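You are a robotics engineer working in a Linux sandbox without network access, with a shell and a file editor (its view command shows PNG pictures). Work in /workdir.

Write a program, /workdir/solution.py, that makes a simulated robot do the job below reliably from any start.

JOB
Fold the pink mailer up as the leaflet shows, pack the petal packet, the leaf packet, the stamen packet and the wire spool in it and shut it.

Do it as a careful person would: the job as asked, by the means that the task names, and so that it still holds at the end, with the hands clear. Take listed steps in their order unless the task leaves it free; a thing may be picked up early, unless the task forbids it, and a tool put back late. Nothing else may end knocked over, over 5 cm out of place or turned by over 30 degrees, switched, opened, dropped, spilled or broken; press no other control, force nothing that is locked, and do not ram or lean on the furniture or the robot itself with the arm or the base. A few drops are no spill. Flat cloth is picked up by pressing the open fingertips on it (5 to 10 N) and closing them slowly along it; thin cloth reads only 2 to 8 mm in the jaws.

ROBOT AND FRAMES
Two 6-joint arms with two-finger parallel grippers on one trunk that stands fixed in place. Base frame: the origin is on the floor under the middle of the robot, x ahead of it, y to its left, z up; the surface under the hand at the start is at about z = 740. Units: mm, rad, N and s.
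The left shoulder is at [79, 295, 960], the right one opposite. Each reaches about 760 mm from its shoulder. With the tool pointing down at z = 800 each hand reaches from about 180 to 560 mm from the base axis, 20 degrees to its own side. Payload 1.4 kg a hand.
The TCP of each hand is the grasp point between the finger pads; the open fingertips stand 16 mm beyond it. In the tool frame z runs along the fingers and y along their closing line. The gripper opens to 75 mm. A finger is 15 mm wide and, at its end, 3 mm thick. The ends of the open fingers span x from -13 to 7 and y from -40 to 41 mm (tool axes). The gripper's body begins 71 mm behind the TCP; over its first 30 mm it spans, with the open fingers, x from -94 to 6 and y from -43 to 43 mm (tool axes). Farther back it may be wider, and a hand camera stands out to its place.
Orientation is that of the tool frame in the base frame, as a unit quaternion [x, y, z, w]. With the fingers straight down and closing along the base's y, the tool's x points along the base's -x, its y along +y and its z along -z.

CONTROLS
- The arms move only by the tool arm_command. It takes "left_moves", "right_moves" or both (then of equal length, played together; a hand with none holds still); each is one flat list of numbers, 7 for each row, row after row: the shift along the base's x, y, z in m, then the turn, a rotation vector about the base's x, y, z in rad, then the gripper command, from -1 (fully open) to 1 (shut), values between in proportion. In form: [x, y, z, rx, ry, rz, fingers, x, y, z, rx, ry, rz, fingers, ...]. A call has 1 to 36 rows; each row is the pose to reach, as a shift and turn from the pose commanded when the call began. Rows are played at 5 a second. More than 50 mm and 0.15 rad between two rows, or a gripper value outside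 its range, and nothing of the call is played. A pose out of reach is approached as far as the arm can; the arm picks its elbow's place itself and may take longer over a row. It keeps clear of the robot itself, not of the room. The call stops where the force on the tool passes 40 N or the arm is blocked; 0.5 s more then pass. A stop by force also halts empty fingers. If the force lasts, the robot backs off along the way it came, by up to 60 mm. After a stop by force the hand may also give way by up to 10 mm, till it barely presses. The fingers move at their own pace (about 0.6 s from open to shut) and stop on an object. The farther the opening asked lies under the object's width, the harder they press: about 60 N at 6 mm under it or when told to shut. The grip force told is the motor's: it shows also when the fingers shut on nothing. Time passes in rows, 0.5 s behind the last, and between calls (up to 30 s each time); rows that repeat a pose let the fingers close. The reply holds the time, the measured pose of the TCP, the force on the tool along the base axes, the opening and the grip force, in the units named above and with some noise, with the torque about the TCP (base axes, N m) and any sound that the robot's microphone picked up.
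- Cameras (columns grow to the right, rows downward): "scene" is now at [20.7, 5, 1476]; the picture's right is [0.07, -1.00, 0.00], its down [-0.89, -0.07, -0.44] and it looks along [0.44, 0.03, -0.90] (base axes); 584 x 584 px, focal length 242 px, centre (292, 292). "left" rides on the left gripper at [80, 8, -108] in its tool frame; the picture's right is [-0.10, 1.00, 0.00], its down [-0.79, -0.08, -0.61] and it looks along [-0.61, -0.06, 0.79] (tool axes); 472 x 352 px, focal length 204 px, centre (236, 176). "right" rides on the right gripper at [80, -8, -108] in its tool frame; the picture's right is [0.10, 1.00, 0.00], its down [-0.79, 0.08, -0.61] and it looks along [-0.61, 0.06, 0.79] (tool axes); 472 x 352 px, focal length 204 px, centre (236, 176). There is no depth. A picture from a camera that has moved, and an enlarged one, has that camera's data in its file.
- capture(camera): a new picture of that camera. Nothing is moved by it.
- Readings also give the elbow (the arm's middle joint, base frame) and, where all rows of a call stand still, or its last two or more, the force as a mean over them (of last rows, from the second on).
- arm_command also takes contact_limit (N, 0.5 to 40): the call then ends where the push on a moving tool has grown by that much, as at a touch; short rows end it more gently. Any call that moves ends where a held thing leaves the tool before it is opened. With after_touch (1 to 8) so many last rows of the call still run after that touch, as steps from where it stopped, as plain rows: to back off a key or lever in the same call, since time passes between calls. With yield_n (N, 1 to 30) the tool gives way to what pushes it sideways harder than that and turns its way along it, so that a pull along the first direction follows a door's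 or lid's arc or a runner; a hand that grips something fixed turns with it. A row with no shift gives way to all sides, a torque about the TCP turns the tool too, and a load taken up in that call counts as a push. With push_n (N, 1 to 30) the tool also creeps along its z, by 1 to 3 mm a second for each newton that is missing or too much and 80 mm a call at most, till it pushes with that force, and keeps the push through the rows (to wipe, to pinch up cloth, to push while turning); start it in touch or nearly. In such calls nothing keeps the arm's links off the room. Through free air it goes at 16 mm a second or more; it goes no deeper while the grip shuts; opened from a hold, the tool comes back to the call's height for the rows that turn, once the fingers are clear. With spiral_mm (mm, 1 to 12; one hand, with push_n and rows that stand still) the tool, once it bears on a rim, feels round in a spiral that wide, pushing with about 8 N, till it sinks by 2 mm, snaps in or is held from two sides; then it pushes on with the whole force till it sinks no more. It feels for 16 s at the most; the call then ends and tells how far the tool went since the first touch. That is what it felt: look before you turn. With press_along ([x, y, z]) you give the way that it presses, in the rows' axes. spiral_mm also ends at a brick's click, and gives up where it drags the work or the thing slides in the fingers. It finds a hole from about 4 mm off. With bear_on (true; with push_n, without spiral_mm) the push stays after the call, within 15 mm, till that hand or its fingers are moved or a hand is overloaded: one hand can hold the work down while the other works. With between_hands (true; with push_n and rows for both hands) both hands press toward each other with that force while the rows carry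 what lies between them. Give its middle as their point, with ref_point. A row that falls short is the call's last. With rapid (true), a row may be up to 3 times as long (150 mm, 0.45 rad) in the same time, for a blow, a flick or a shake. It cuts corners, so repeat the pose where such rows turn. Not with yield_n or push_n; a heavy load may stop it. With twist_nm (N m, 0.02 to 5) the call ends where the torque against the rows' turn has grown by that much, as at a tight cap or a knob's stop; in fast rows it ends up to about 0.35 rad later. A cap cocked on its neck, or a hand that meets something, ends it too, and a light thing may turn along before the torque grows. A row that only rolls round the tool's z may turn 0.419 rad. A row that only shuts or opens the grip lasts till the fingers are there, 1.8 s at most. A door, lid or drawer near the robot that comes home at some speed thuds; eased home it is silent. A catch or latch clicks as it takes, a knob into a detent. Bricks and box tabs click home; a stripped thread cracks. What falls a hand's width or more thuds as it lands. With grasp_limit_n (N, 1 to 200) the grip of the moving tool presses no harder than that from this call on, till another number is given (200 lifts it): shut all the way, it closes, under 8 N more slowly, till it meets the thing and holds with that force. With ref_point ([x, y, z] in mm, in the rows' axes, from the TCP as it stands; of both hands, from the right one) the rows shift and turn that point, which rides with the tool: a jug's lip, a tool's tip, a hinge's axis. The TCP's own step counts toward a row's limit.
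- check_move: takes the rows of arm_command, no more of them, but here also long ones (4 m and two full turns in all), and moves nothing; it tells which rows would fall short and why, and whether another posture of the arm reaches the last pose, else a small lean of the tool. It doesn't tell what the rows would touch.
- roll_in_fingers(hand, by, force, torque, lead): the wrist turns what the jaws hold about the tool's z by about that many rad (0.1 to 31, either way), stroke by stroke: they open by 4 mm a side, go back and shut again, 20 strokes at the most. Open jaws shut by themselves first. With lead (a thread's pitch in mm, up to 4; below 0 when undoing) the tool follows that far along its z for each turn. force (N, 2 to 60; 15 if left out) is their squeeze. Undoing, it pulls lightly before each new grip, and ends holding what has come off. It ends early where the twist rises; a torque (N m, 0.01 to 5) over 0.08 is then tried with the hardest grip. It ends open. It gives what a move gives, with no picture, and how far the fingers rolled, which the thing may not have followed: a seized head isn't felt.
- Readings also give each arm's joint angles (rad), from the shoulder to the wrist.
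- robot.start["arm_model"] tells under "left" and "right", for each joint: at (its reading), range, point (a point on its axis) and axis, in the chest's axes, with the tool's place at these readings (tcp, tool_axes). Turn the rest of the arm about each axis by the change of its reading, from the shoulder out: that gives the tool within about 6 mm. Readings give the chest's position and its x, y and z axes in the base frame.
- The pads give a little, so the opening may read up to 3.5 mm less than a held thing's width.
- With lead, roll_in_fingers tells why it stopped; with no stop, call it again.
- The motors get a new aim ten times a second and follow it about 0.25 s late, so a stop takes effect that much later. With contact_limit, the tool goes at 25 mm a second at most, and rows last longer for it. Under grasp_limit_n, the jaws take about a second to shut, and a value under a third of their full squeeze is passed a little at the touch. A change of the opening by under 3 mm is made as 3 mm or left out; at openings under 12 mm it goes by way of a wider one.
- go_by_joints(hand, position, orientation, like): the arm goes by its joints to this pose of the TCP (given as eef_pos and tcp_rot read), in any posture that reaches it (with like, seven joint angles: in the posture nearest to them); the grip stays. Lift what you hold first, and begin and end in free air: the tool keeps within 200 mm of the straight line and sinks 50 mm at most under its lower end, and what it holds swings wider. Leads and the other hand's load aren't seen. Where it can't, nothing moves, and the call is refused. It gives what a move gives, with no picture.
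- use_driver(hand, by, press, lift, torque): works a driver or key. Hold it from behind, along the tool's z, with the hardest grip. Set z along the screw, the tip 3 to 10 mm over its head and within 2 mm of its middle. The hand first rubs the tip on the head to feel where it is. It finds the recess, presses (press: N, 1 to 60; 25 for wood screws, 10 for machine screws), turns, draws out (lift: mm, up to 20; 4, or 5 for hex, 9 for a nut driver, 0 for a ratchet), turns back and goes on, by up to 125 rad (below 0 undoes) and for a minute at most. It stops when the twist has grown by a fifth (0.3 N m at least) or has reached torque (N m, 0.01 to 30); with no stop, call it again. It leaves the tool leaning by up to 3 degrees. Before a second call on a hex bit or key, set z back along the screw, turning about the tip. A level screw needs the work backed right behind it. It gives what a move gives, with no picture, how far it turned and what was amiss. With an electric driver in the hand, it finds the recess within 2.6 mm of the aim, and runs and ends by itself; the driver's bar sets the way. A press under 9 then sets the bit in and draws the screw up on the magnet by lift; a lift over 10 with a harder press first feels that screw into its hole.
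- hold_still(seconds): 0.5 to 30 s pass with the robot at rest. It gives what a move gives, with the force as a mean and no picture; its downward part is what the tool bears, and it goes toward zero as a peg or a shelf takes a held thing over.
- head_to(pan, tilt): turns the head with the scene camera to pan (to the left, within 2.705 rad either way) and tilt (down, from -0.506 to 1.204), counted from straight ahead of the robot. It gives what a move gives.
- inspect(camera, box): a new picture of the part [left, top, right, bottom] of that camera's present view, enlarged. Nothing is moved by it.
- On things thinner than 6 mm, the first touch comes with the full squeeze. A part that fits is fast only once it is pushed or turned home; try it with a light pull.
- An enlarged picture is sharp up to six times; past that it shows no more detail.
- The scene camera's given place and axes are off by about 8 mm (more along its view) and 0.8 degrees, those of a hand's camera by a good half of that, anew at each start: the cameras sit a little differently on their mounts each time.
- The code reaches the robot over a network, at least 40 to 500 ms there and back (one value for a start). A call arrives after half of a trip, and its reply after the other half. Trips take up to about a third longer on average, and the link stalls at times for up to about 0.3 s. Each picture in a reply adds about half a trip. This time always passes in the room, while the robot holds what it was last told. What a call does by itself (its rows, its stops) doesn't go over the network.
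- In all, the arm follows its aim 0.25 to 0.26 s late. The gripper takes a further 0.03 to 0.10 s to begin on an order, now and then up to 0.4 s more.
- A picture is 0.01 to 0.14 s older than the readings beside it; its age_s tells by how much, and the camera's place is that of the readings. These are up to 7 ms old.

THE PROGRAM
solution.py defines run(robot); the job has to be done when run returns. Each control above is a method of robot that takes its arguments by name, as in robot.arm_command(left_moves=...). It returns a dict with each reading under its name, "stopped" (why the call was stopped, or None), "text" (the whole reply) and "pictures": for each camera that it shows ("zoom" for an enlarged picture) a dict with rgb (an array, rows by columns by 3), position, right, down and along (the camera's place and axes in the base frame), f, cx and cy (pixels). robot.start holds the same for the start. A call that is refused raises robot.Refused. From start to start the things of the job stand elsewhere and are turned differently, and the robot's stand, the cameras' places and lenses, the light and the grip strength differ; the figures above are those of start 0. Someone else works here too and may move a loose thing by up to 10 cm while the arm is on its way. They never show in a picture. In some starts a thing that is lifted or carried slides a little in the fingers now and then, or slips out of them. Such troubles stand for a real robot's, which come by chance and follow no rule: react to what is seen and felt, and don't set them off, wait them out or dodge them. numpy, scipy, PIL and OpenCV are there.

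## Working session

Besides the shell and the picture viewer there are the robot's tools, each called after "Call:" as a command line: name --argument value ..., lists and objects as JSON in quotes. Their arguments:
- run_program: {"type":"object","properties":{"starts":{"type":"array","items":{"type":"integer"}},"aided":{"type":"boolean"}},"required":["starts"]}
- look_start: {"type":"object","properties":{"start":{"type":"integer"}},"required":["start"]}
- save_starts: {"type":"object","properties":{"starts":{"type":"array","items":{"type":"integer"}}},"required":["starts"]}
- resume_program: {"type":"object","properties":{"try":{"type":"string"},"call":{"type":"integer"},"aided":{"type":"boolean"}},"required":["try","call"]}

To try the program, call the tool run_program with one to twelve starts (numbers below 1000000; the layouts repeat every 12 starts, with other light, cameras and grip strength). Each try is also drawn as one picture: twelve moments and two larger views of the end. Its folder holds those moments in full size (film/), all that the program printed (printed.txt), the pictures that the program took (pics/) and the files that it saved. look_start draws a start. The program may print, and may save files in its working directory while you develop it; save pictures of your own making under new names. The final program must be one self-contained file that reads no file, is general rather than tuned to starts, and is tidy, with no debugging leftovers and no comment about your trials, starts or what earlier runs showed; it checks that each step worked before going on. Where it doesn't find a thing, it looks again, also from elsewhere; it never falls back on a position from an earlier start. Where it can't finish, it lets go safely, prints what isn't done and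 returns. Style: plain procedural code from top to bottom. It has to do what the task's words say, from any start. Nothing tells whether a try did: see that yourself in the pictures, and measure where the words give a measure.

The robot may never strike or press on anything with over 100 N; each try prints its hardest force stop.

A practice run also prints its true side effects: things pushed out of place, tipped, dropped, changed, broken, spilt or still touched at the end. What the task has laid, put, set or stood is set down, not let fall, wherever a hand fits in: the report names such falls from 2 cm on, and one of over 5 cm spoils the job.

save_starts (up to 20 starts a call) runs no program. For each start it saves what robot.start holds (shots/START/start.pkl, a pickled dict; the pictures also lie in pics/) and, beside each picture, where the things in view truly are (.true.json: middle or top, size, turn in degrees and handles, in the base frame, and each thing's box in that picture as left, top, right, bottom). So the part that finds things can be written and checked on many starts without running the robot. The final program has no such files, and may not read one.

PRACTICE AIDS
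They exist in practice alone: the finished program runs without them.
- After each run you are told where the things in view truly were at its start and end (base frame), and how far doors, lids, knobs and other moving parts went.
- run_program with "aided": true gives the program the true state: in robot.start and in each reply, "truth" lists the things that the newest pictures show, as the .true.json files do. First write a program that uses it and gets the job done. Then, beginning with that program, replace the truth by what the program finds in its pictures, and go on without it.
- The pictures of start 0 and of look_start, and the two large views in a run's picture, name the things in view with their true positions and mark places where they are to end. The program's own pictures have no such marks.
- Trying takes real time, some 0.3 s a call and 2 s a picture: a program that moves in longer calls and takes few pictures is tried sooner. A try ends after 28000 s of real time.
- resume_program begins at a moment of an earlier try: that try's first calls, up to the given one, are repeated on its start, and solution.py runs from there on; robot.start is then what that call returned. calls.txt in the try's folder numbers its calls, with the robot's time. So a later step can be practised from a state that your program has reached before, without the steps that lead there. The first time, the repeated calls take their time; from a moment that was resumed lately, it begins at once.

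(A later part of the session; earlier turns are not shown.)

```bash
cd /workdir/dev; cat geo.py opt.py; tail -40 ../runs/005_start0/solution.py; ls ../runs | tr '\n' ' '; for f in e1[0-9].py e2[0-3].py; do echo "# $f"; tail -3 $f; done | cut -c1-220
```

```text
exec(open('/workdir/dev/lib3.py').read().replace("LOG=open('log.txt','w') if __name__!='__main__' else None","LOG=None")); exec(open('/workdir/dev/cal_const.py').read()); exec(open('/workdir/dev/card.py').read())
M={h:arm_model(AM[0],h) for h in HANDS}
def hand_parts(g,h='left'):
    U=[0,20,28,40,60,75]; XL=[-5,-22,-29,-40,-65,-94]; T=np.interp(U,[0,28,75],[3,7,22]); parts=[]; w=56-g/6
    for s in(1,-1):
        for i in range(5):
            parts.append(('fing' if i else 'tip',[(x,s*(g/2+t),-U[j]) for j in(i,i+1) for x,t in((6,0),(6,T[j]),(XL[j],T[j]*.8),(XL[j],0))]))
    parts.append(('body',[(x,y,-u) for u in(78,105) for x,y in((10,-w),(10,w),(-94,w),(-94,-w))]))
    parts.append(('wrist',[(x,y,-u) for u in(105,250) for x,y in((-14,-28),(-14,28),(-85,28),(-85,-28))]))
    c=8 if h=='left' else -8
    parts.append(('cam',[(x,c+y,-u) for u in(108,142) for x,y in((98,-13),(98,13),(64,13),(64,-13))]))
    parts.append(('rod',[(x,c*.5+y,-u) for u in(119,129) for x,y in((64,-5),(64,5),(-14,5),(-14,-5))]))
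    return [(n,np.array(p,float)) for n,p in parts]
def cloud(c,step=5):
    n=[max(2,int(np.linalg.norm(c[i]-c[0])/step)+2) for i in(1,3,4)]
    a,b,d=np.meshgrid(*[np.linspace(0,1,k) for k in n],indexing='ij'); m=(a%1==0)|(b%1==0)|(d%1==0); a,b,d=a[m,None],b[m,None],d[m,None]
    q=lambda k:(c[k]*(1-a)+c[k+1]*a)*(1-b)+(c[k+3]*(1-a)+c[k+2]*a)*b
    return q(0)*(1-d)+q(4)*d
_C={}
def hand_cloud(h,p,R,g):
    k=(h,round(g))
    if k not in _C:
        ps=[(n,cloud(c)) for n,c in hand_parts(g,h)]; _C[k]=np.array([n for n,c in ps for _ in c]),np.vstack([c for n,c in ps])
    return _C[k][0],p+_C[k][1]@R.T
def tube(a,b,r,step=9):
    d=unit(b-a); u=unit(np.cross(d,V(.3,.5,.81))); v=np.cross(d,u); th=np.linspace(0,6.283,int(6.283*r/step),endpoint=False); ring=np.outer(np.cos(th),u)+np.outer(np.sin(th),v)
    return np.vstack([a+(b-a)*t+ring*r for t in np.linspace(0,1,int(np.linalg.norm(b-a)/step)+2)]+[e+ring*r*k for e in(a,b) for k in(.35,.7)])
def arm_cloud(m,q,step=9):
    p,R,J,pt=fk(m,q,True); ax=J[3:].T; d=ax[4]*np.sign(ax[4]@(pt[4]-pt[5]))
    return np.vstack([tube(pt[4]-d*5,pt[4]+d*58,32,step),tube(pt[3]-ax[3]*45,pt[3]+ax[3]*45,34,step),tube(pt[3],pt[2],36,step*2),tube(pt[3],pt[4]+d*20,25,step)])
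def poly_dist(P,poly):
    poly=np.array(poly,float); d=np.full(len(P),1e9); ins=np.zeros(len(P),bool)
    for a,b in zip(poly,np.roll(poly,-1,0)):
        t=np.clip((P-a)@(b-a)/((b-a)@(b-a)+1e-9),0,1); d=np.minimum(d,np.linalg.norm(P-a-t[:,None]*(b-a),axis=1))
        ins^=((a[1]>P[:,1])!=(b[1]>P[:,1]))&(P[:,0]<(b[0]-a[0])*(P[:,1]-a[1])/(b[1]-a[1]+1e-12)+a[0])
    return np.where(ins,-d,d)
def clear(h,p,R,g,ang=None,lim=8,q=None):
    N,P=hand_cloud(h,p,R,g); out={}
    if q is not None: A=arm_cloud(S[h]['t'],q,6); N=np.r_[N,['arm']*len(A)]; P=np.vstack([P,A])
    for n in PANELS:
        Rp,t=panel_frame(n,S.get('ang',{}) if ang is None else ang,S['box']); Q=(P-t)@Rp; m=abs(Q[:,2])<lim+2
        if not m.any(): continue
        e=poly_dist(Q[m,:2],PANELS[n][3]); z=abs(Q[m,2])-1.5
        d=np.where(z<1.2,np.where(e<0,e,e),np.hypot(np.maximum(e,0),z)); d=np.where((z<1.2)&(e<0)&(N[m]=='tip'),z,d)
        for part in set(N[m][d<lim]): out[n+'/'+part]=round(d[N[m]==part].min())
    for part in set(N[P[:,2]<TABLE+lim]): out['table/'+part]=round(P[N==part,2].min()-TABLE)
    return out
def reach(h,p,R,q=None):
    m=M[h]; best=None
    for q0 in([q] if q is not None else [])+[m['at']]:
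        qq,e,er=ik(m,p,R,q0); e+=er
        if best is None or e<best[1]-.1: best=qq,e
        if e<.5: break
    q,e=best; pt=fk(m,q,True)[3]; mg=np.minimum(q-m['rng'][:,0],m['rng'][:,1]-q)
    return q,e,mg,pt
def plate(h,p,R,g,pt):
    P=hand_cloud(h,p,R,g)[1][::3]; d=lambda P:np.hypot(np.maximum(P[:,0]-160,0),np.maximum(P[:,2]-850,0))
    return d(P).min()
def report(tag,h,p,R,g=0,ang=None,lim=6):
    q,e,mg,pt=reach(h,p,R); j=mg.argmin()
    print(tag,h[0],'OK' if e<1 else 'ERR%.0f'%e,'j%d m%.2f'%(j,mg[j]),'plate%.0f'%plate(h,p,R,g,pt),clear(h,p,R,g,ang,lim))
def render(hands,ang,az=200,el=35,size=480,scale=.8,ctr=None):
    a,e=np.radians(az),np.radians(el); v=V(np.cos(a)*np.cos(e),np.sin(a)*np.cos(e),np.sin(e)); r=unit(np.cross(UP,v)); u=np.cross(v,r); ctr=B(0,0,60) if ctr is None else ctr
    pts=[];col=[]
    for n in PANELS:
        Rp,t=panel_frame(n,ang,S['box']); poly=np.array(PANELS[n][3]); lo,hi=poly.min(0),poly.max(0); G=np.stack(np.meshgrid(np.arange(lo[0],hi[0],1.),np.arange(lo[1],hi[1],1.)),-1).reshape(-1,2)
        d=poly_dist(G,poly); G=G[d<0]; pts.append(t+np.c_[G,0*G[:,0]]@Rp.T); col.append(np.where(d[d<0,None]>-1.5,V(90,60,130),V(200,170,245)*(.65+.35*abs(Rp[:,2]@unit(V(.3,.5,1))))))
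    for h,p,R,g in hands:
        for n,c in hand_parts(g,h):
            P=cloud(c,1.2); pts.append(p+P@R.T); k=V(110,110,110)+(V(60,0,0) if h=='left' else V(0,50,0)); col.append(k*(.55+.6*((P-P.mean(0))@R.T@unit(V(.3,.2,1))/60+.5).clip(0,1))[:,None])
        q,_,_,pt=reach(h,p,R); P=arm_cloud(M[h],q,3); pts.append(P); col.append(P*0+(V(150,110,110) if h=='left' else V(110,150,110))*(.8+.4*np.sin(P[:,2:]/25)))
        for i in range(1,4):
            P=pt[i]+np.linspace(0,1,300)[:,None]*(pt[i+1]-pt[i]); pts.append(P); col.append(np.zeros_like(P))
    P=np.vstack(pts)-ctr; C=np.vstack(col); o=np.argsort(P@v); x=(size/2+scale*P[o]@r).astype(int); y=(size/2-scale*P[o]@u).astype(int); m=(x>=0)&(x<size-1)&(y>=0)&(y<size-1)
    im=np.full((size,size,3),235,np.uint8)
    for dx,dy in((1,0),(0,1),(0,0)): im[y[m]+dy,x[m]+dx]=C[o][m].clip(0,255)
    return im
exec(open('/workdir/dev/geo.py').read())
from scipy.spatial import cKDTree
from scipy.optimize import minimize
def T(az=0,lean_to=0,lean=0): return hand(psi()+az,psi()+lean_to,lean)
def arc(hinge,way,t,r,off):
    c,s=cs(t)[:2]; return hinge+way*(r*c+off*s),1.5+r*s-off*c
for h in HANDS: S[h]=dict(t=M[h],m=M[h])
def card_tree(ang,skip=()):
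    pts=[]
    for n in PANELS:
        if n in skip: continue
        Rp,t=panel_frame(n,ang,S['box']); poly=np.array(PANELS[n][3]); lo,hi=poly.min(0),poly.max(0)
        G=np.stack(np.meshgrid(np.linspace(lo[0],hi[0],int((hi[0]-lo[0])/3)+2),np.linspace(lo[1],hi[1],int((hi[1]-lo[1])/3)+2)),-1).reshape(-1,2)
        G=G[poly_dist(G,poly)<.5]; pts.append(t+np.c_[G,0*G[:,0]]@Rp.T)
    return cKDTree(np.vstack(pts))
def margins(h,p,R,g,tree,other=None,near=30):
    P0=hand_cloud(h,np.zeros(3),np.eye(3),g)[1][::2]; P=p+P0@R.T; u=-P0[:,2]; m=u>near
    w=np.maximum(1,70/u[m])
    q,e,er=solve(h,p,R); mg=np.minimum(q-M[h]['rng'][:,0],M[h]['rng'][:,1]-q)
    A=arm_cloud(M[h],q,14)
    d=dict(arm=tree.query(A,distance_upper_bound=60)[0].min()-3,card=((tree.query(P[m],distance_upper_bound=60)[0]-2.5)*w).min(),table=((P[m,2]-TABLE-3)*w).min(),joint=mg.min()*100-5*(e+er),plate=plate(h,p,R,g,None)-20)
    if other is not None: d['hands']=other.query(np.vstack([P,A]),distance_upper_bound=90)[0].min()-25
    return {k:min(v,50) for k,v in d.items()}
def other_tree(h,p,R,g): return cKDTree(np.vstack([hand_cloud(h,p,R,g)[1],arm_cloud(M[h],solve(h,p,R)[0])]))
def search(h,p,g,ang,other=None,n=400,top=3,rng=((-180,180),(-180,180),(0,80)),skip=()):
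    tree=card_tree(ang,skip); rs=np.random.RandomState(0); out=[]
    pp=p if callable(p) else (lambda R:p)
    def f(x):
        R=T(*x); d=np.array(list(margins(h,pp(R),R,g,tree,other).values())); return np.log(np.exp(-d/3+(-d/3).min()*0).sum()+1e-300)*3 if d.min()>-300 else -d.min()
    X=[[rs.uniform(*r) for r in rng] for _ in range(n)]; X.sort(key=f)
    for x in X[:top]:
        r=minimize(f,x,method='Nelder-Mead',options=dict(maxfev=70,initial_simplex=np.array(x)+np.vstack([np.zeros(3),np.eye(3)*10]))); R=T(*r.x)
        out.append((round(-r.fun),np.round(wrap(r.x)).astype(int).tolist(),{k:round(v) for k,v in margins(h,pp(R),R,g,tree,other).items()}))
    return sorted(out,key=lambda o:-o[0])
def show(tag,h,p,R,g,ang,other=None,skip=()):
    d=margins(h,p,R,g,card_tree(ang,skip),other); print(tag,' '.join('%s%d'%(k[0],v) for k,v in d.items()),end=' | ')
def box(x,y,ps): S['box']=[x,y,np.radians(ps-90)]
def reachout(R,n,u):
    """How far the shut fingers stand out from their tip along n, over their last u mm."""
    n=R.T@n; return max(abs(n[1])*(3+k/7)+max(6*n[0],-(5+.86*k)*n[0])-k*n[2] for k in(0,u))
def psearch(h,path,other=None,n=250,top=3,rng=((-180,180),(-180,180),(0,70)),g=0):
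    trees=[card_tree(a,skip) for _,a,skip in path]; rs=np.random.RandomState(0); out=[]
    def ms(x):
        R=T(*x); L=[]
        for (p,_,_),t in zip(path,trees):
            L.append(margins(h,p(R),R,g,t,other))
            if min(L[-1].values())<-30: break
        return {k:min(m[k] for m in L) for k in L[0]}
    def f(x):
        d=np.array(list(ms(x).values())); return np.log(np.exp(-(d-d.min())/3).sum())*3-d.min()
    X=[[rs.uniform(*r) for r in rng] for _ in range(n)]; X.sort(key=f)
    for x in X[:top]:
        r=minimize(f,x,method='Nelder-Mead',options=dict(maxfev=60,initial_simplex=np.array(x)+np.vstack([np.zeros(3),np.eye(3)*12])))
        out.append((round(-r.fun),np.round(wrap(r.x)).astype(int).tolist(),' '.join('%s%d'%(k[0],v) for k,v in ms(r.x).items())))
    return sorted(out,key=lambda o:-o[0])
def ride_search(h,name,X,Y,angs,other=None,phis=range(-20,121,10),g=3,tilts=(0,)):
    """hand axis in the panel's plane, coming from direction phi (0 = own side, 90 = panel's +Y)"""
    s=-SIDE[h]; out=[]; trees=[card_tree(a,(name,)) for a in angs]
    for flip in(1,-1):
      for phi in phis:
        Rl=frame(-V(s*np.cos(np.radians(phi)),np.sin(np.radians(phi)),0),V(0,0,flip)); L=[]
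        for a,t in zip(angs,trees):
            Rp,o=panel_frame(name,a,S['box']); L.append(margins(h,o+Rp@V(s*X,Y,0),Rp@Rl,g,t,other))
        d={k:min(m[k] for m in L) for k in L[0]}; out.append((round(min(d.values())),flip,phi,' '.join('%s%d'%(k[0],v) for k,v in d.items())))
    return sorted(out,reverse=True)[:4]
    a=S[h]; q=joints(h); J=fk(a['m'],q,True)[2][:3]/1000
    w=1/(KP*BAND)
    return np.linalg.lstsq(J.T*w[:,None],(a['qc']-BIAS-a['s']*BAND-q)*KP*w,rcond=None)[0]
def st(tag='',hands=HANDS):
    r=S['last']
    for h in hands:
        p,R=read(h); a=S[h]
        print(tag,h[0],'tip',p,'err',p-a['p'],'rot',np.degrees(rvec(R@a['R'].T)),'F',force(h),'op',r[h+'_opening'])
def proj(c,P):
    d=np.asarray(P,float)-c['position']; z=d@c['along']
    return np.stack([c['cx']+c['f']*(d@c['right'])/z,c['cy']+c['f']*(d@c['down'])/z],-1)
def zoom(P,mm):
    if 'scene' not in S: S['scene']=S['robot'].start['pictures'].get('scene') or S['robot'].capture(camera='scene')['pictures']['scene']
    c=S['scene']
    u,v=proj(c,P); s=mm*c['f']/np.linalg.norm(np.asarray(P)-c['position'])/2
    r=S['robot'].inspect(camera='scene',box=[int(u-s),int(v-s),int(u+s),int(v+s)])
    return r
def angles(r):
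    print('   ',{t['name'].replace('pink mailer ',''):t['now'] for t in r.get('truth',[]) if 'now' in t and abs(t['now'])>0.5},[(t['centre'],t['yaw'],t['tilt']) for t in r.get('truth',[]) if t['name']=='pink mailer'])
import pickle
def run(robot):
    init(robot); log=[]
    rng=np.random.default_rng(2)
    t=[t for t in robot.start['truth'] if t['name']=='pink mailer'][0]; C=np.array(t['centre'])
    park={'left':W(p=V(280,380,900),R=down(0),g=0),'right':W(p=V(280,-380,900),R=down(0),g=0)}
    move(**park); st()
    log.append(dict(tag='blank',pic=zoom(C+[60,0,0],560)['pictures']['zoom'],truth=t))
    for h,s in(('left',-1),('right',1)):
        i=0
        while i<12:
            p=C+[0,0,25]+rng.uniform([-90,-80,0],[70,80,70])+[0,-s*40,0]
            R=Rot.from_rotvec(rng.uniform(-1,1,3)*[.55,.55,0]).as_matrix()@down(30*s+rng.uniform(-80,80))
            q,e=ik(S[h]['m'],p,R,S[h]['qd'])
            if e>1 or (np.minimum(q-S[h]['m']['rng'][:,0],S[h]['m']['rng'][:,1]-q)<0.15).any() or q[2]<0.5: continue
            i+=1
            move(**{h:[W(p=p+[0,0,40],R=R),W(p=p,v=12),W()]}); st(i,[h])
            r=robot.capture(camera=h); z=zoom(p,110)
            log.append(dict(tag=h,pic=r['pictures'][h],zoom=z['pictures']['zoom'],r={k:v for k,v in r.items() if k not in('text','pictures','truth')},s=S[h]['s']))
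        move(**{h:[W(p=p+[0,0,60]),park[h]]})
    pickle.dump((robot.start['arm_model'],log),open('log.pkl','wb'))
002_start0 003_start0 004_start0 004_start1 005_start0 005_start5 006_start0 007_start0 008_start0 009_start0 010_start0 011_start0 012_start0 013_start0 014_start0 015_start0 016_start0 017_start0 018_start0 019_start0 020_start0 021_start0 022_start0 023_start0 024_start0 025_start0 026_start0 027_start0 028_start0 029_start0 030_start0 031_start0 032_start0 033_start0 034_start0 035_start0 036_start0 037_start0 038_start0 039_start0 040_start0 # e10.py
            if S['last'][h+'_opening']<g-15: break
        move({h:[W(by=S[h]['R'][:,1]*sg*((75-np.linalg.norm(e))/2+3),g=75,F=[0,0,0],n=4),W(by=S[h]['R']@[0,0,-35]),W(by=UP*50)]}); st('released')
    roll(B(-112,115.5),D(0,1),59,22,15)
# e11.py
                for x in xs: rows+=[*(tcp((V(x,y,z),R))-tcp(c0))/1000,*rvec(R@c0[1].T),0.]
                t=robot.check_move(left_moves=[float(v) for v in rows])['text']; out.append((R,y,z,xs,t))
    pickle.dump(out,open('out.pkl','wb'))
# e12.py
        move({h:[W(p=p+UP*60,R=R,swing=1),W(p=p,v=v)]}); je(v)
    roll_test(h,B(-227.6,0),D(-1,0),66,20,10,[7,14],hold=4,pics=True)
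    roll_test(h,B(-50,-118),D(0,-1),61.5,20,15,[7,14,21,28],hold=3,pics=True)
# e13.py
    setup(robot,box=(385,-3,-78)); rest()
    back_wall('left'); rest(); look('K',back=86,lid=-15,wingL=30)
    front_wall('right'); rest(); look('F',front=86,frontearR=30)
# e14.py
    front_wall(); rest(); look('F',front=86)
    assert S['ang']['front']>70
    back_wall(); rest(); look('K',back=86,lid=-15,wingR=30)
# e15.py
    setup(robot,box=(385,33,-148),front=80)
    if 'dry' in S: rest(); st('rest')
    back_wall(); rest(); look('K',back=86,lid=-15,wingR=30)
# e16.py
    for i in range(3): wait(5); st('wait')
    ears('left'); rest(); look('earsL',front=80)
    ears('right'); rest(); look('earsR')
# e17.py
    setup(robot,box=(402,3,-88),front=80,back=68,lid=6,wingR=10,wingL=16,backearL=77,backearR=81,frontearL=75,frontearR=92); S['watch']=['back']
    if 'dry' in S: rest(); st('rest')
    side_wall('right'); rest(); look('sideR',front=80)
# e18.py
    move({h:W(by=D(120,0,0))}); st('off',h)
    move({'left':[W(g=56,n=3),W(by=-S['left']['R'][:,2]*85,v=20)]}); rest(); look()
    zoom(P(h,80,0,50),200)
# e19.py
    setup(robot,box=(402,2,-90),front=88,back=88,lid=6,wingR=5,wingL=16,backearL=77,backearR=90,frontearL=75,frontearR=90,outerR=90,topR=80,innerR=100); S['watch']=['back','lid']
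    if 'dry' in S: rest(); st('rest')
    hold_front('right'); open_wing('left'); outer_wall('left'); inner_wall('left'); rest(); look('sideL')
# e20.py
    setup(robot,box=(400,-2,-90),front=88,back=88,lid=0,wingR=5,wingL=-4,backearL=90,backearR=90,frontearL=90,frontearR=90,outerR=90,topR=80,innerR=100); S['watch']=['topL','innerL']
    S['right']['g']=0
    seat_wall('left'); rest(); look('sideL')
# e21.py
    if 'dry' in S: rest(); st('rest')
    fold_tuck(); rest(); look('tuck'); crease_wings(); rest(); look('creased'); fold_wings(); rest(); look('wings',mm=350)
    tuck_in(); rest(); look('in',mm=350); press_lid(); rest(); look('shut',mm=350)
# e22.py
    setup(robot,box=(402,-2,-91),front=89,back=89,lid=-1,tuck=0,wingR=5,wingL=-4,**{k+e:v for e in'LR' for k,v in dict(frontear=90,backear=90,outer=90,top=80,inner=100).items()}); S['watch']=['lid','tuck']
    if 'dry' in S: rest(); st('rest')
    fold_tuck(); rest(); look('tuck'); fold_wings(); rest(); look('wings',mm=350)
# e23.py
    setup(robot,box=(531,-2,-90),front=90,back=89,lid=43,tuck=67,wingR=88,wingL=88,**{k+e:v for e in'LR' for k,v in dict(frontear=90,backear=90,outer=90,top=80,inner=100).items()}); S['watch']=['lid','tuck']
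    if 'dry' in S: rest(); st('rest')
    tuck_in(); rest(); look('shut',mm=350); wait(20); look('later',mm=350)
```

View /workdir/start0/pics/000_scene.png

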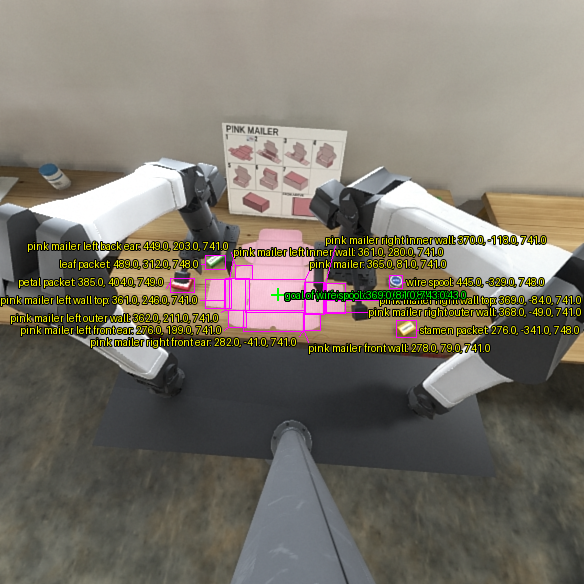

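```bash
cd /workdir; ls shots/0 shots/0/pics; python3 - <<'E'
import pickle,json,glob,numpy as np
from PIL import Image
W=Image.new('RGB',(3*584,4*300))
for s in range(12):
    st=pickle.load(open(f'shots/{s}/start.pkl','rb'))
    im=Image.fromarray(st['pictures']['scene']['rgb']).crop((0,100,584,400))
    W.paste(im,((s%3)*584,(s//3)*300))
    T={}
    for f in glob.glob(f'shots/{s}/pics/*.true.json'):
        j=json.load(open(f)); j=j if isinstance(j,list) else j.get('things',j)
        for t in j:
            if isinstance(t,dict) and not t['name'].startswith(('pink mailer ','goal')): T[t['name']]=t
    print(s,{k.split()[0]:(np.round(v.get('centre',v.get('top'))[:2]).astype(int).tolist(),round(v.get('yaw',0))) for k,v in T.items()},np.round(st['left_eef_pos']),np.round(st['right_eef_pos']),[k for k in st if 'head' in k],st.get('head pan, tilt'))
W.save('v.png')
E
```

```text
shots/0:
pics
start.pkl

shots/0/pics:
000_left.json
000_left.png
000_left.true.json
000_right.json
000_right.png
000_right.true.json
000_scene.json
000_scene.png
000_scene.true.json
0 {'pink': ([365, 81], -89), 'petal': ([385, 404], -99), 'leaf': ([489, 312], 140), 'stamen': ([276, -341], 123), 'wire': ([445, -329], -89)} [325. 225. 950.] [256. -87. 994.] ['head pan, tilt'] [0.073, 1.112]
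1 {'pink': ([392, 17], -173), 'petal': ([461, 209], -44), 'leaf': ([343, 247], 144), 'stamen': ([327, -395], -92), 'wire': ([249, -177], -5)} [297. 153. 991.] [ 374. -189.  951.] ['head pan, tilt'] [-0.087, 1.134]
2 {'pink': ([496, -92], 96), 'petal': ([310, 100], -113), 'leaf': ([493, 305], -118), 'stamen': ([354, -412], 56), 'wire': ([276, -437], -152)} [264.  57. 954.] [ 309. -244.  988.] ['head pan, tilt'] [-0.188, 1.094]
3 {'pink': ([392, 37], 115), 'petal': ([334, 346], 26), 'leaf': ([482, 262], 82), 'stamen': ([596, -251], -68), 'wire': ([393, -253], 167)} [304. 137. 987.] [321. -84. 951.] ['head pan, tilt'] [0.141, 1.079]
4 {'pink': ([457, -83], -87), 'petal': ([401, 248], -6), 'leaf': ([579, 212], -8), 'stamen': ([587, -330], -20), 'wire': ([418, -429], 154)} [318.  96. 951.] [ 349. -183.  950.] ['head pan, tilt'] [-0.103, 0.998]
5 {'pink': ([375, 28], -63), 'petal': ([414, 375], 166), 'leaf': ([560, 277], -22), 'stamen': ([419, -349], -17), 'wire': ([609, -137], 54)} [335. 204. 951.] [ 309. -120. 1003.] ['head pan, tilt'] [0.063, 1.063]
6 {'pink': ([472, -49], -109), 'petal': ([362, 204], 80), 'leaf': ([599, 268], -51), 'stamen': ([490, -348], 105), 'wire': ([378, -328], -147)} [314. 105. 951.] [ 360. -157.  951.] ['head pan, tilt'] [-0.11, 1.07]
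7 {'pink': ([469, -69], -126), 'petal': ([461, 170], 114), 'leaf': ([555, 212], -96), 'stamen': ([414, -343], 97), 'wire': ([666, -404], 68)} [319. 102. 976.] [ 286. -565.  954.] ['head pan, tilt'] [-0.293, 0.955]
8 {'pink': ([336, -20], -173), 'petal': ([299, 227], -92), 'leaf': ([505, 178], -134), 'stamen': ([447, -442], -155), 'wire': ([223, -444], 158)} [263.  73. 992.] [ 320. -230.  951.] ['head pan, tilt'] [-0.279, 1.101]
9 {'pink': ([390, -11], -133), 'petal': ([468, 311], 5), 'leaf': ([357, 245], 74), 'stamen': ([286, -356], 32), 'wire': ([362, -353], 48)} [316. 100. 982.] [ 298. -147.  997.] ['head pan, tilt'] [-0.119, 1.115]
10 {'pink': ([338, 95], -96), 'petal': ([455, 385], -42), 'leaf': ([326, 397], -118), 'stamen': ([490, -230], -122), 'wire': ([298, -198], -51)} [324. 228. 950.] [270. -32. 950.] ['head pan, tilt'] [0.175, 1.117]
11 {'pink': ([376, -20], -168), 'petal': ([261, 221], -69), 'leaf': ([398, 224], 54), 'stamen': ([590, -398], -154), 'wire': ([343, -364], -127)} [319. 100. 951.] [ 288. -166.  979.] ['head pan, tilt'] [-0.075, 0.969]
```

View /workdir/v.png

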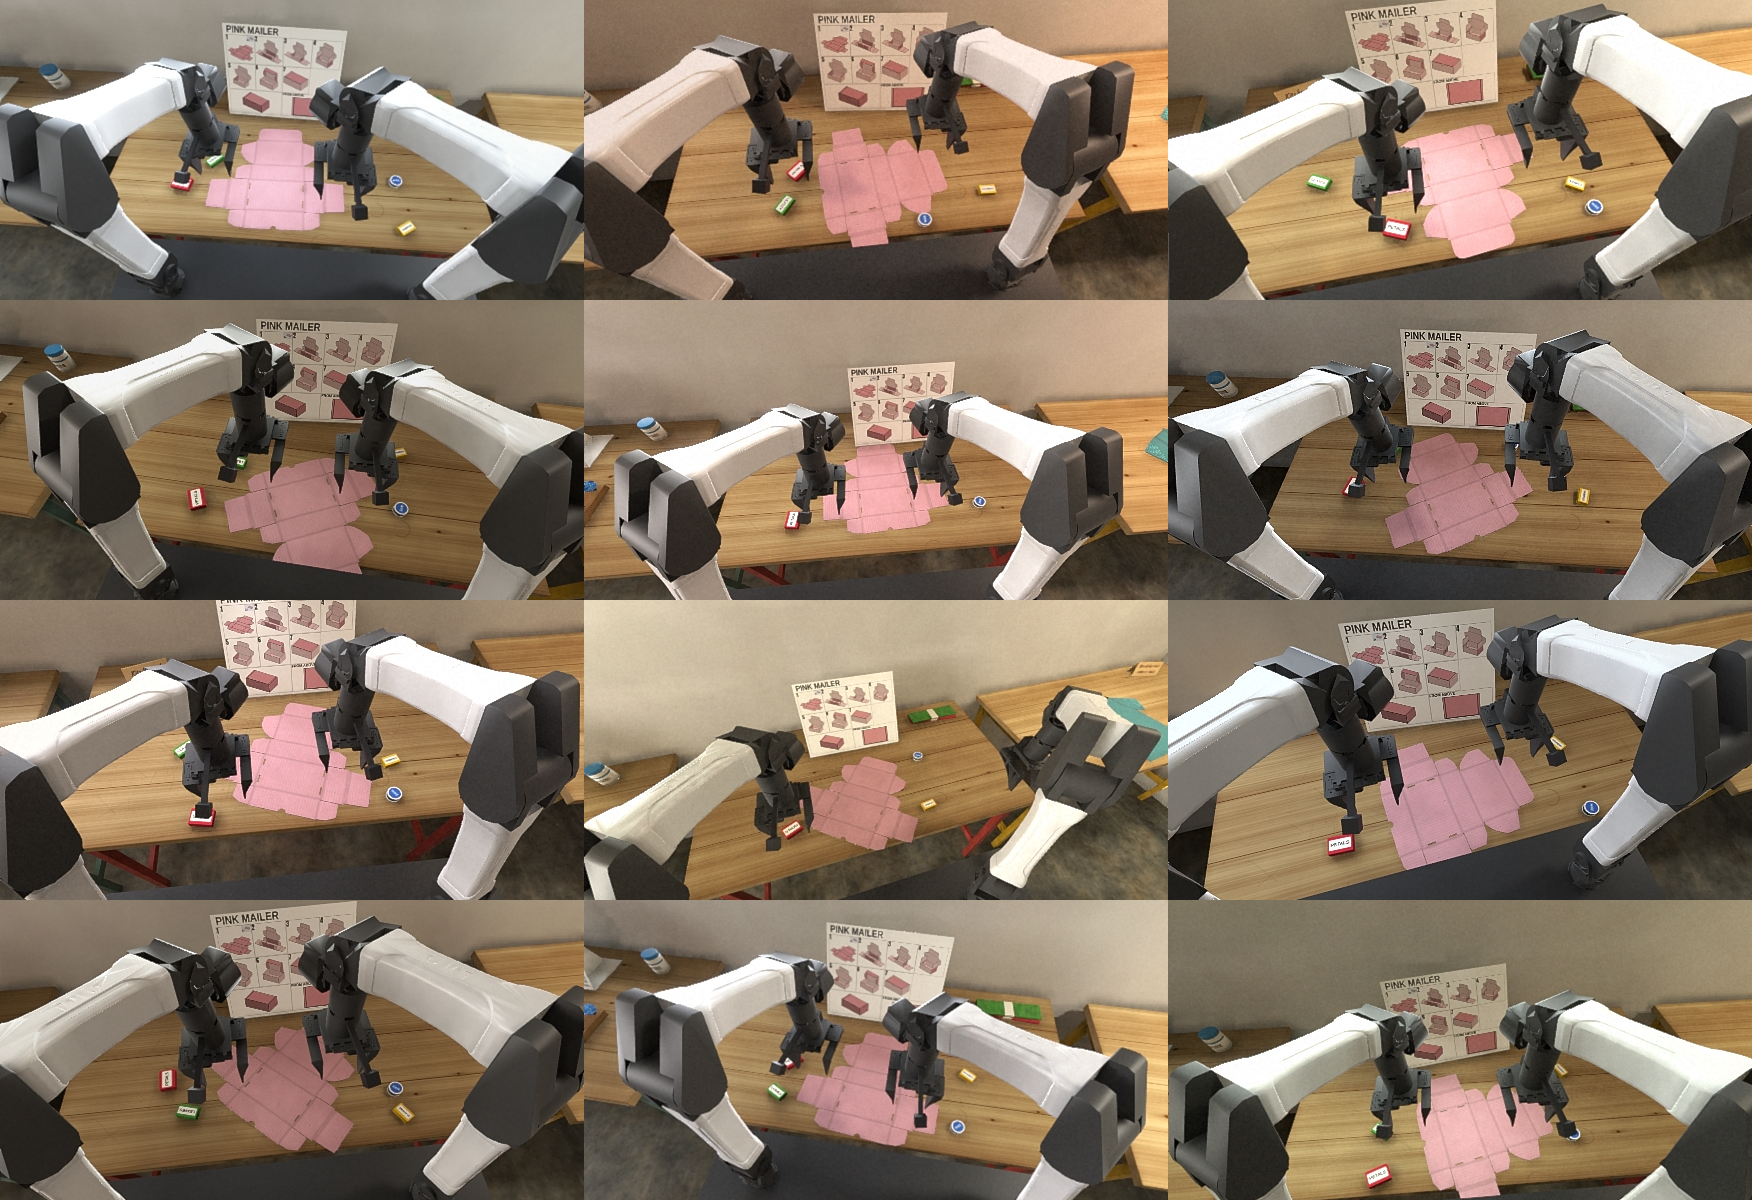

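```bash
cd /workdir; cat > dev/top.py <<'E'
import pickle,numpy as np,cv2
def proj(c,P):
    d=np.asarray(P,float)-c['position']; z=d@c['along']
    return np.stack([c['cx']+c['f']*(d@c['right'])/z,c['cy']+c['f']*(d@c['down'])/z],-1)
ims=[]
for s in range(12):
    st=pickle.load(open(f'shots/{s}/start.pkl','rb')); c={k:(np.array(v) if k!='rgb' else v) for k,v in st['pictures']['scene'].items()}
    k=2.6
    X,Y=np.meshgrid(np.arange(950,100,-k),np.arange(750,-750,-k),indexing='ij')
    uv=proj(c,np.stack([X,Y,X*0+740],-1)).astype(np.float32)-.5
    im=cv2.remap(c['rgb'],uv[...,0],uv[...,1],cv2.INTER_CUBIC)[...,::-1].copy()
    for x in range(200,900,100): cv2.line(im,(0,int((950-x)/k)),(600,int((950-x)/k)),(0,255,255) if x==400 else (160,160,0))
    for y in range(-600,700,200): cv2.line(im,(int((750-y)/k),0),(int((750-y)/k),400),(0,255,255) if y==0 else (160,160,0))
    cv2.putText(im,str(s),(5,20),0,.7,(0,0,255),2); ims.append(im)
cv2.imwrite('v.png',np.vstack([np.hstack(ims[i:i+3]) for i in range(0,12,3)]))
E
python3 dev/top.py
```

```text
(no output)
```

View /workdir/v.png

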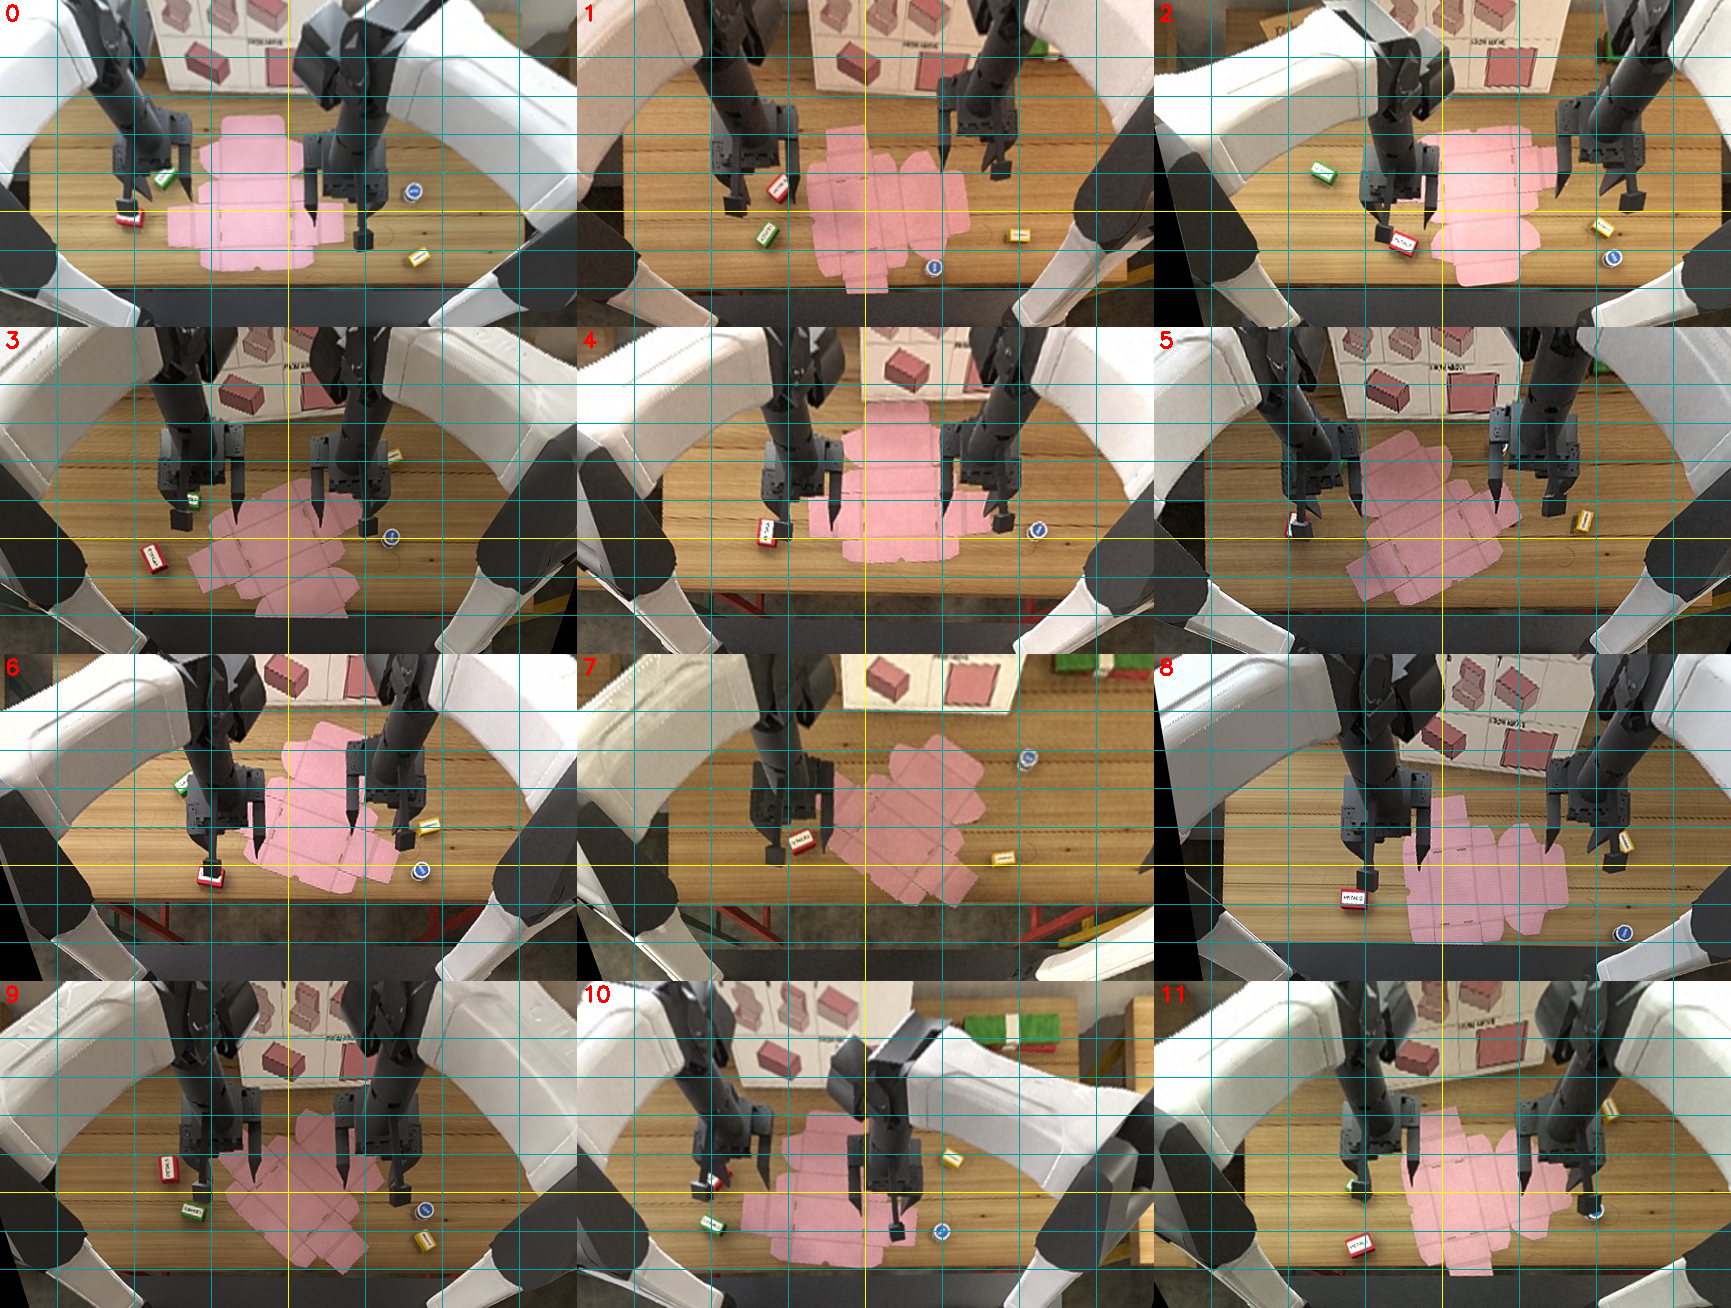

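```bash
cd /workdir; for r in 020 021 025 026 027 031 034 038 039 040; do echo $r $(ls runs/${r}_start0/pics | grep png | grep zoom | tr '\n' ' '); grep LOOK runs/${r}_start0/log.txt | cut -c1-250; done
```

```text
020 024_zoom.png 036_zoom.png 043_zoom.png 050_zoom.png 057_zoom.png 063_zoom.png 070_zoom.png 084_zoom.png 089_zoom.png 095_zoom.png 100_zoom.png 105_zoom.png 111_zoom.png
    LOOK placed call 5 t=0  
    LOOK placed call 9 t=0  [([383.0, 15.0, 742.0], -128.0, 0)]
    LOOK placed call 13 t=0  
    LOOK placed call 17 t=0  [([384.0, 36.0, 742.0], -144.0, 0)]
    LOOK placed call 21 t=0  [([384.0, 37.0, 742.0], -145.0, 0)]
    LOOK placed call 25 t=0  [([384.0, 37.0, 742.0], -146.0, 0)]
    LOOK F call 37 t=0  
    LOOK K call 50 t=0  
021 071_zoom.png 091_zoom.png 096_zoom.png 102_zoom.png 107_zoom.png 112_zoom.png 118_zoom.png
    LOOK F call 15 t=0  
    LOOK K call 29 t=0  
025 099_zoom.png 113_zoom.png 116_zoom.png 122_zoom.png 127_zoom.png 133_zoom.png
    LOOK K call 21 t=0  
026 135_zoom.png 148_zoom.png 155_zoom.png 161_zoom.png 170_zoom.png 177_zoom.png 183_zoom.png
    LOOK earsL call 16 t=0  
    LOOK earsR call 32 t=0  [([403.0, 3.0, 741.0], -88.0, 0)]
027 136_zoom.png 154_zoom.png 162_zoom.png 168_zoom.png 178_zoom.png 186_zoom.png 192_zoom.png
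    LOOK earsL call 21 t=0  [([412.0, -10.0, 741.0], -93.0, 0)]
    LOOK earsR call 39 t=0  [([402.0, 3.0, 741.0], -88.0, 0)]
031 251_zoom.png 252_zoom.png
    LOOK  call 10 t=0 topR=80 outerR=90 innerR=99 [([402.0, 2.0, 741.0], -90.0, 0)]
034 293_zoom.png
    LOOK sideL call 9 t=0 wingR=5 topL=81 innerL=98 [([402.0, -2.0, 741.0], -91.0, 0)]
038 296_zoom.png 308_zoom.png 315_zoom.png 320_zoom.png 322_zoom.png 324_zoom.png 327_zoom.png 331_zoom.png 335_zoom.png
    LOOK tuck call 14 t=0 tuck=67 [([419.0, -2.0, 741.0], -90.0, 0)]
    LOOK wings call 26 t=0 tuck=67 lid=43 
039 336_zoom.png 342_zoom.png 344_zoom.png 346_zoom.png 348_zoom.png 350_zoom.png 352_zoom.png 356_zoom.png 359_zoom.png
    LOOK shut call 9 t=0 outerL=90 tuck=56 lid=67 
    LOOK later call 10 t=0 tuck=56 lid=67 
040 337_zoom.png 342_zoom.png 344_zoom.png 346_zoom.png 348_zoom.png 350_zoom.png 352_zoom.png 357_zoom.png 360_zoom.png
    LOOK shut call 10 t=0 outerR=90 tuck=88 
    LOOK later call 11 t=0 tuck=88 lid=91 
```

```bash
cd /workdir; python3 - <<'E'
from PIL import Image
import json
fs=['021_start0/pics/091','025_start0/pics/133','027_start0/pics/192','034_start0/pics/293','038_start0/pics/335','040_start0/pics/360']
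W=Image.new('RGB',(3*600,2*600))
for i,f in enumerate(fs):
    im=Image.open(f'runs/{f}_zoom.png'); print(im.size,json.load(open(f'runs/{f}_zoom.json'))['f']); w=im.size[0]
    m=int(w*.1) if i<3 else (int(w*.2) if i==3 else 0)
    W.paste(im.crop((m,m,w-m,w-m)).resize((600,600),Image.LANCZOS),((i%3)*600,(i//3)*600))
W.save('v.png')
E
```

```text
(584, 584) 1121.4
(584, 584) 851.2
(584, 584) 866.8
(584, 584) 866.8
(584, 584) 1503.1
(584, 584) 1503.1
```

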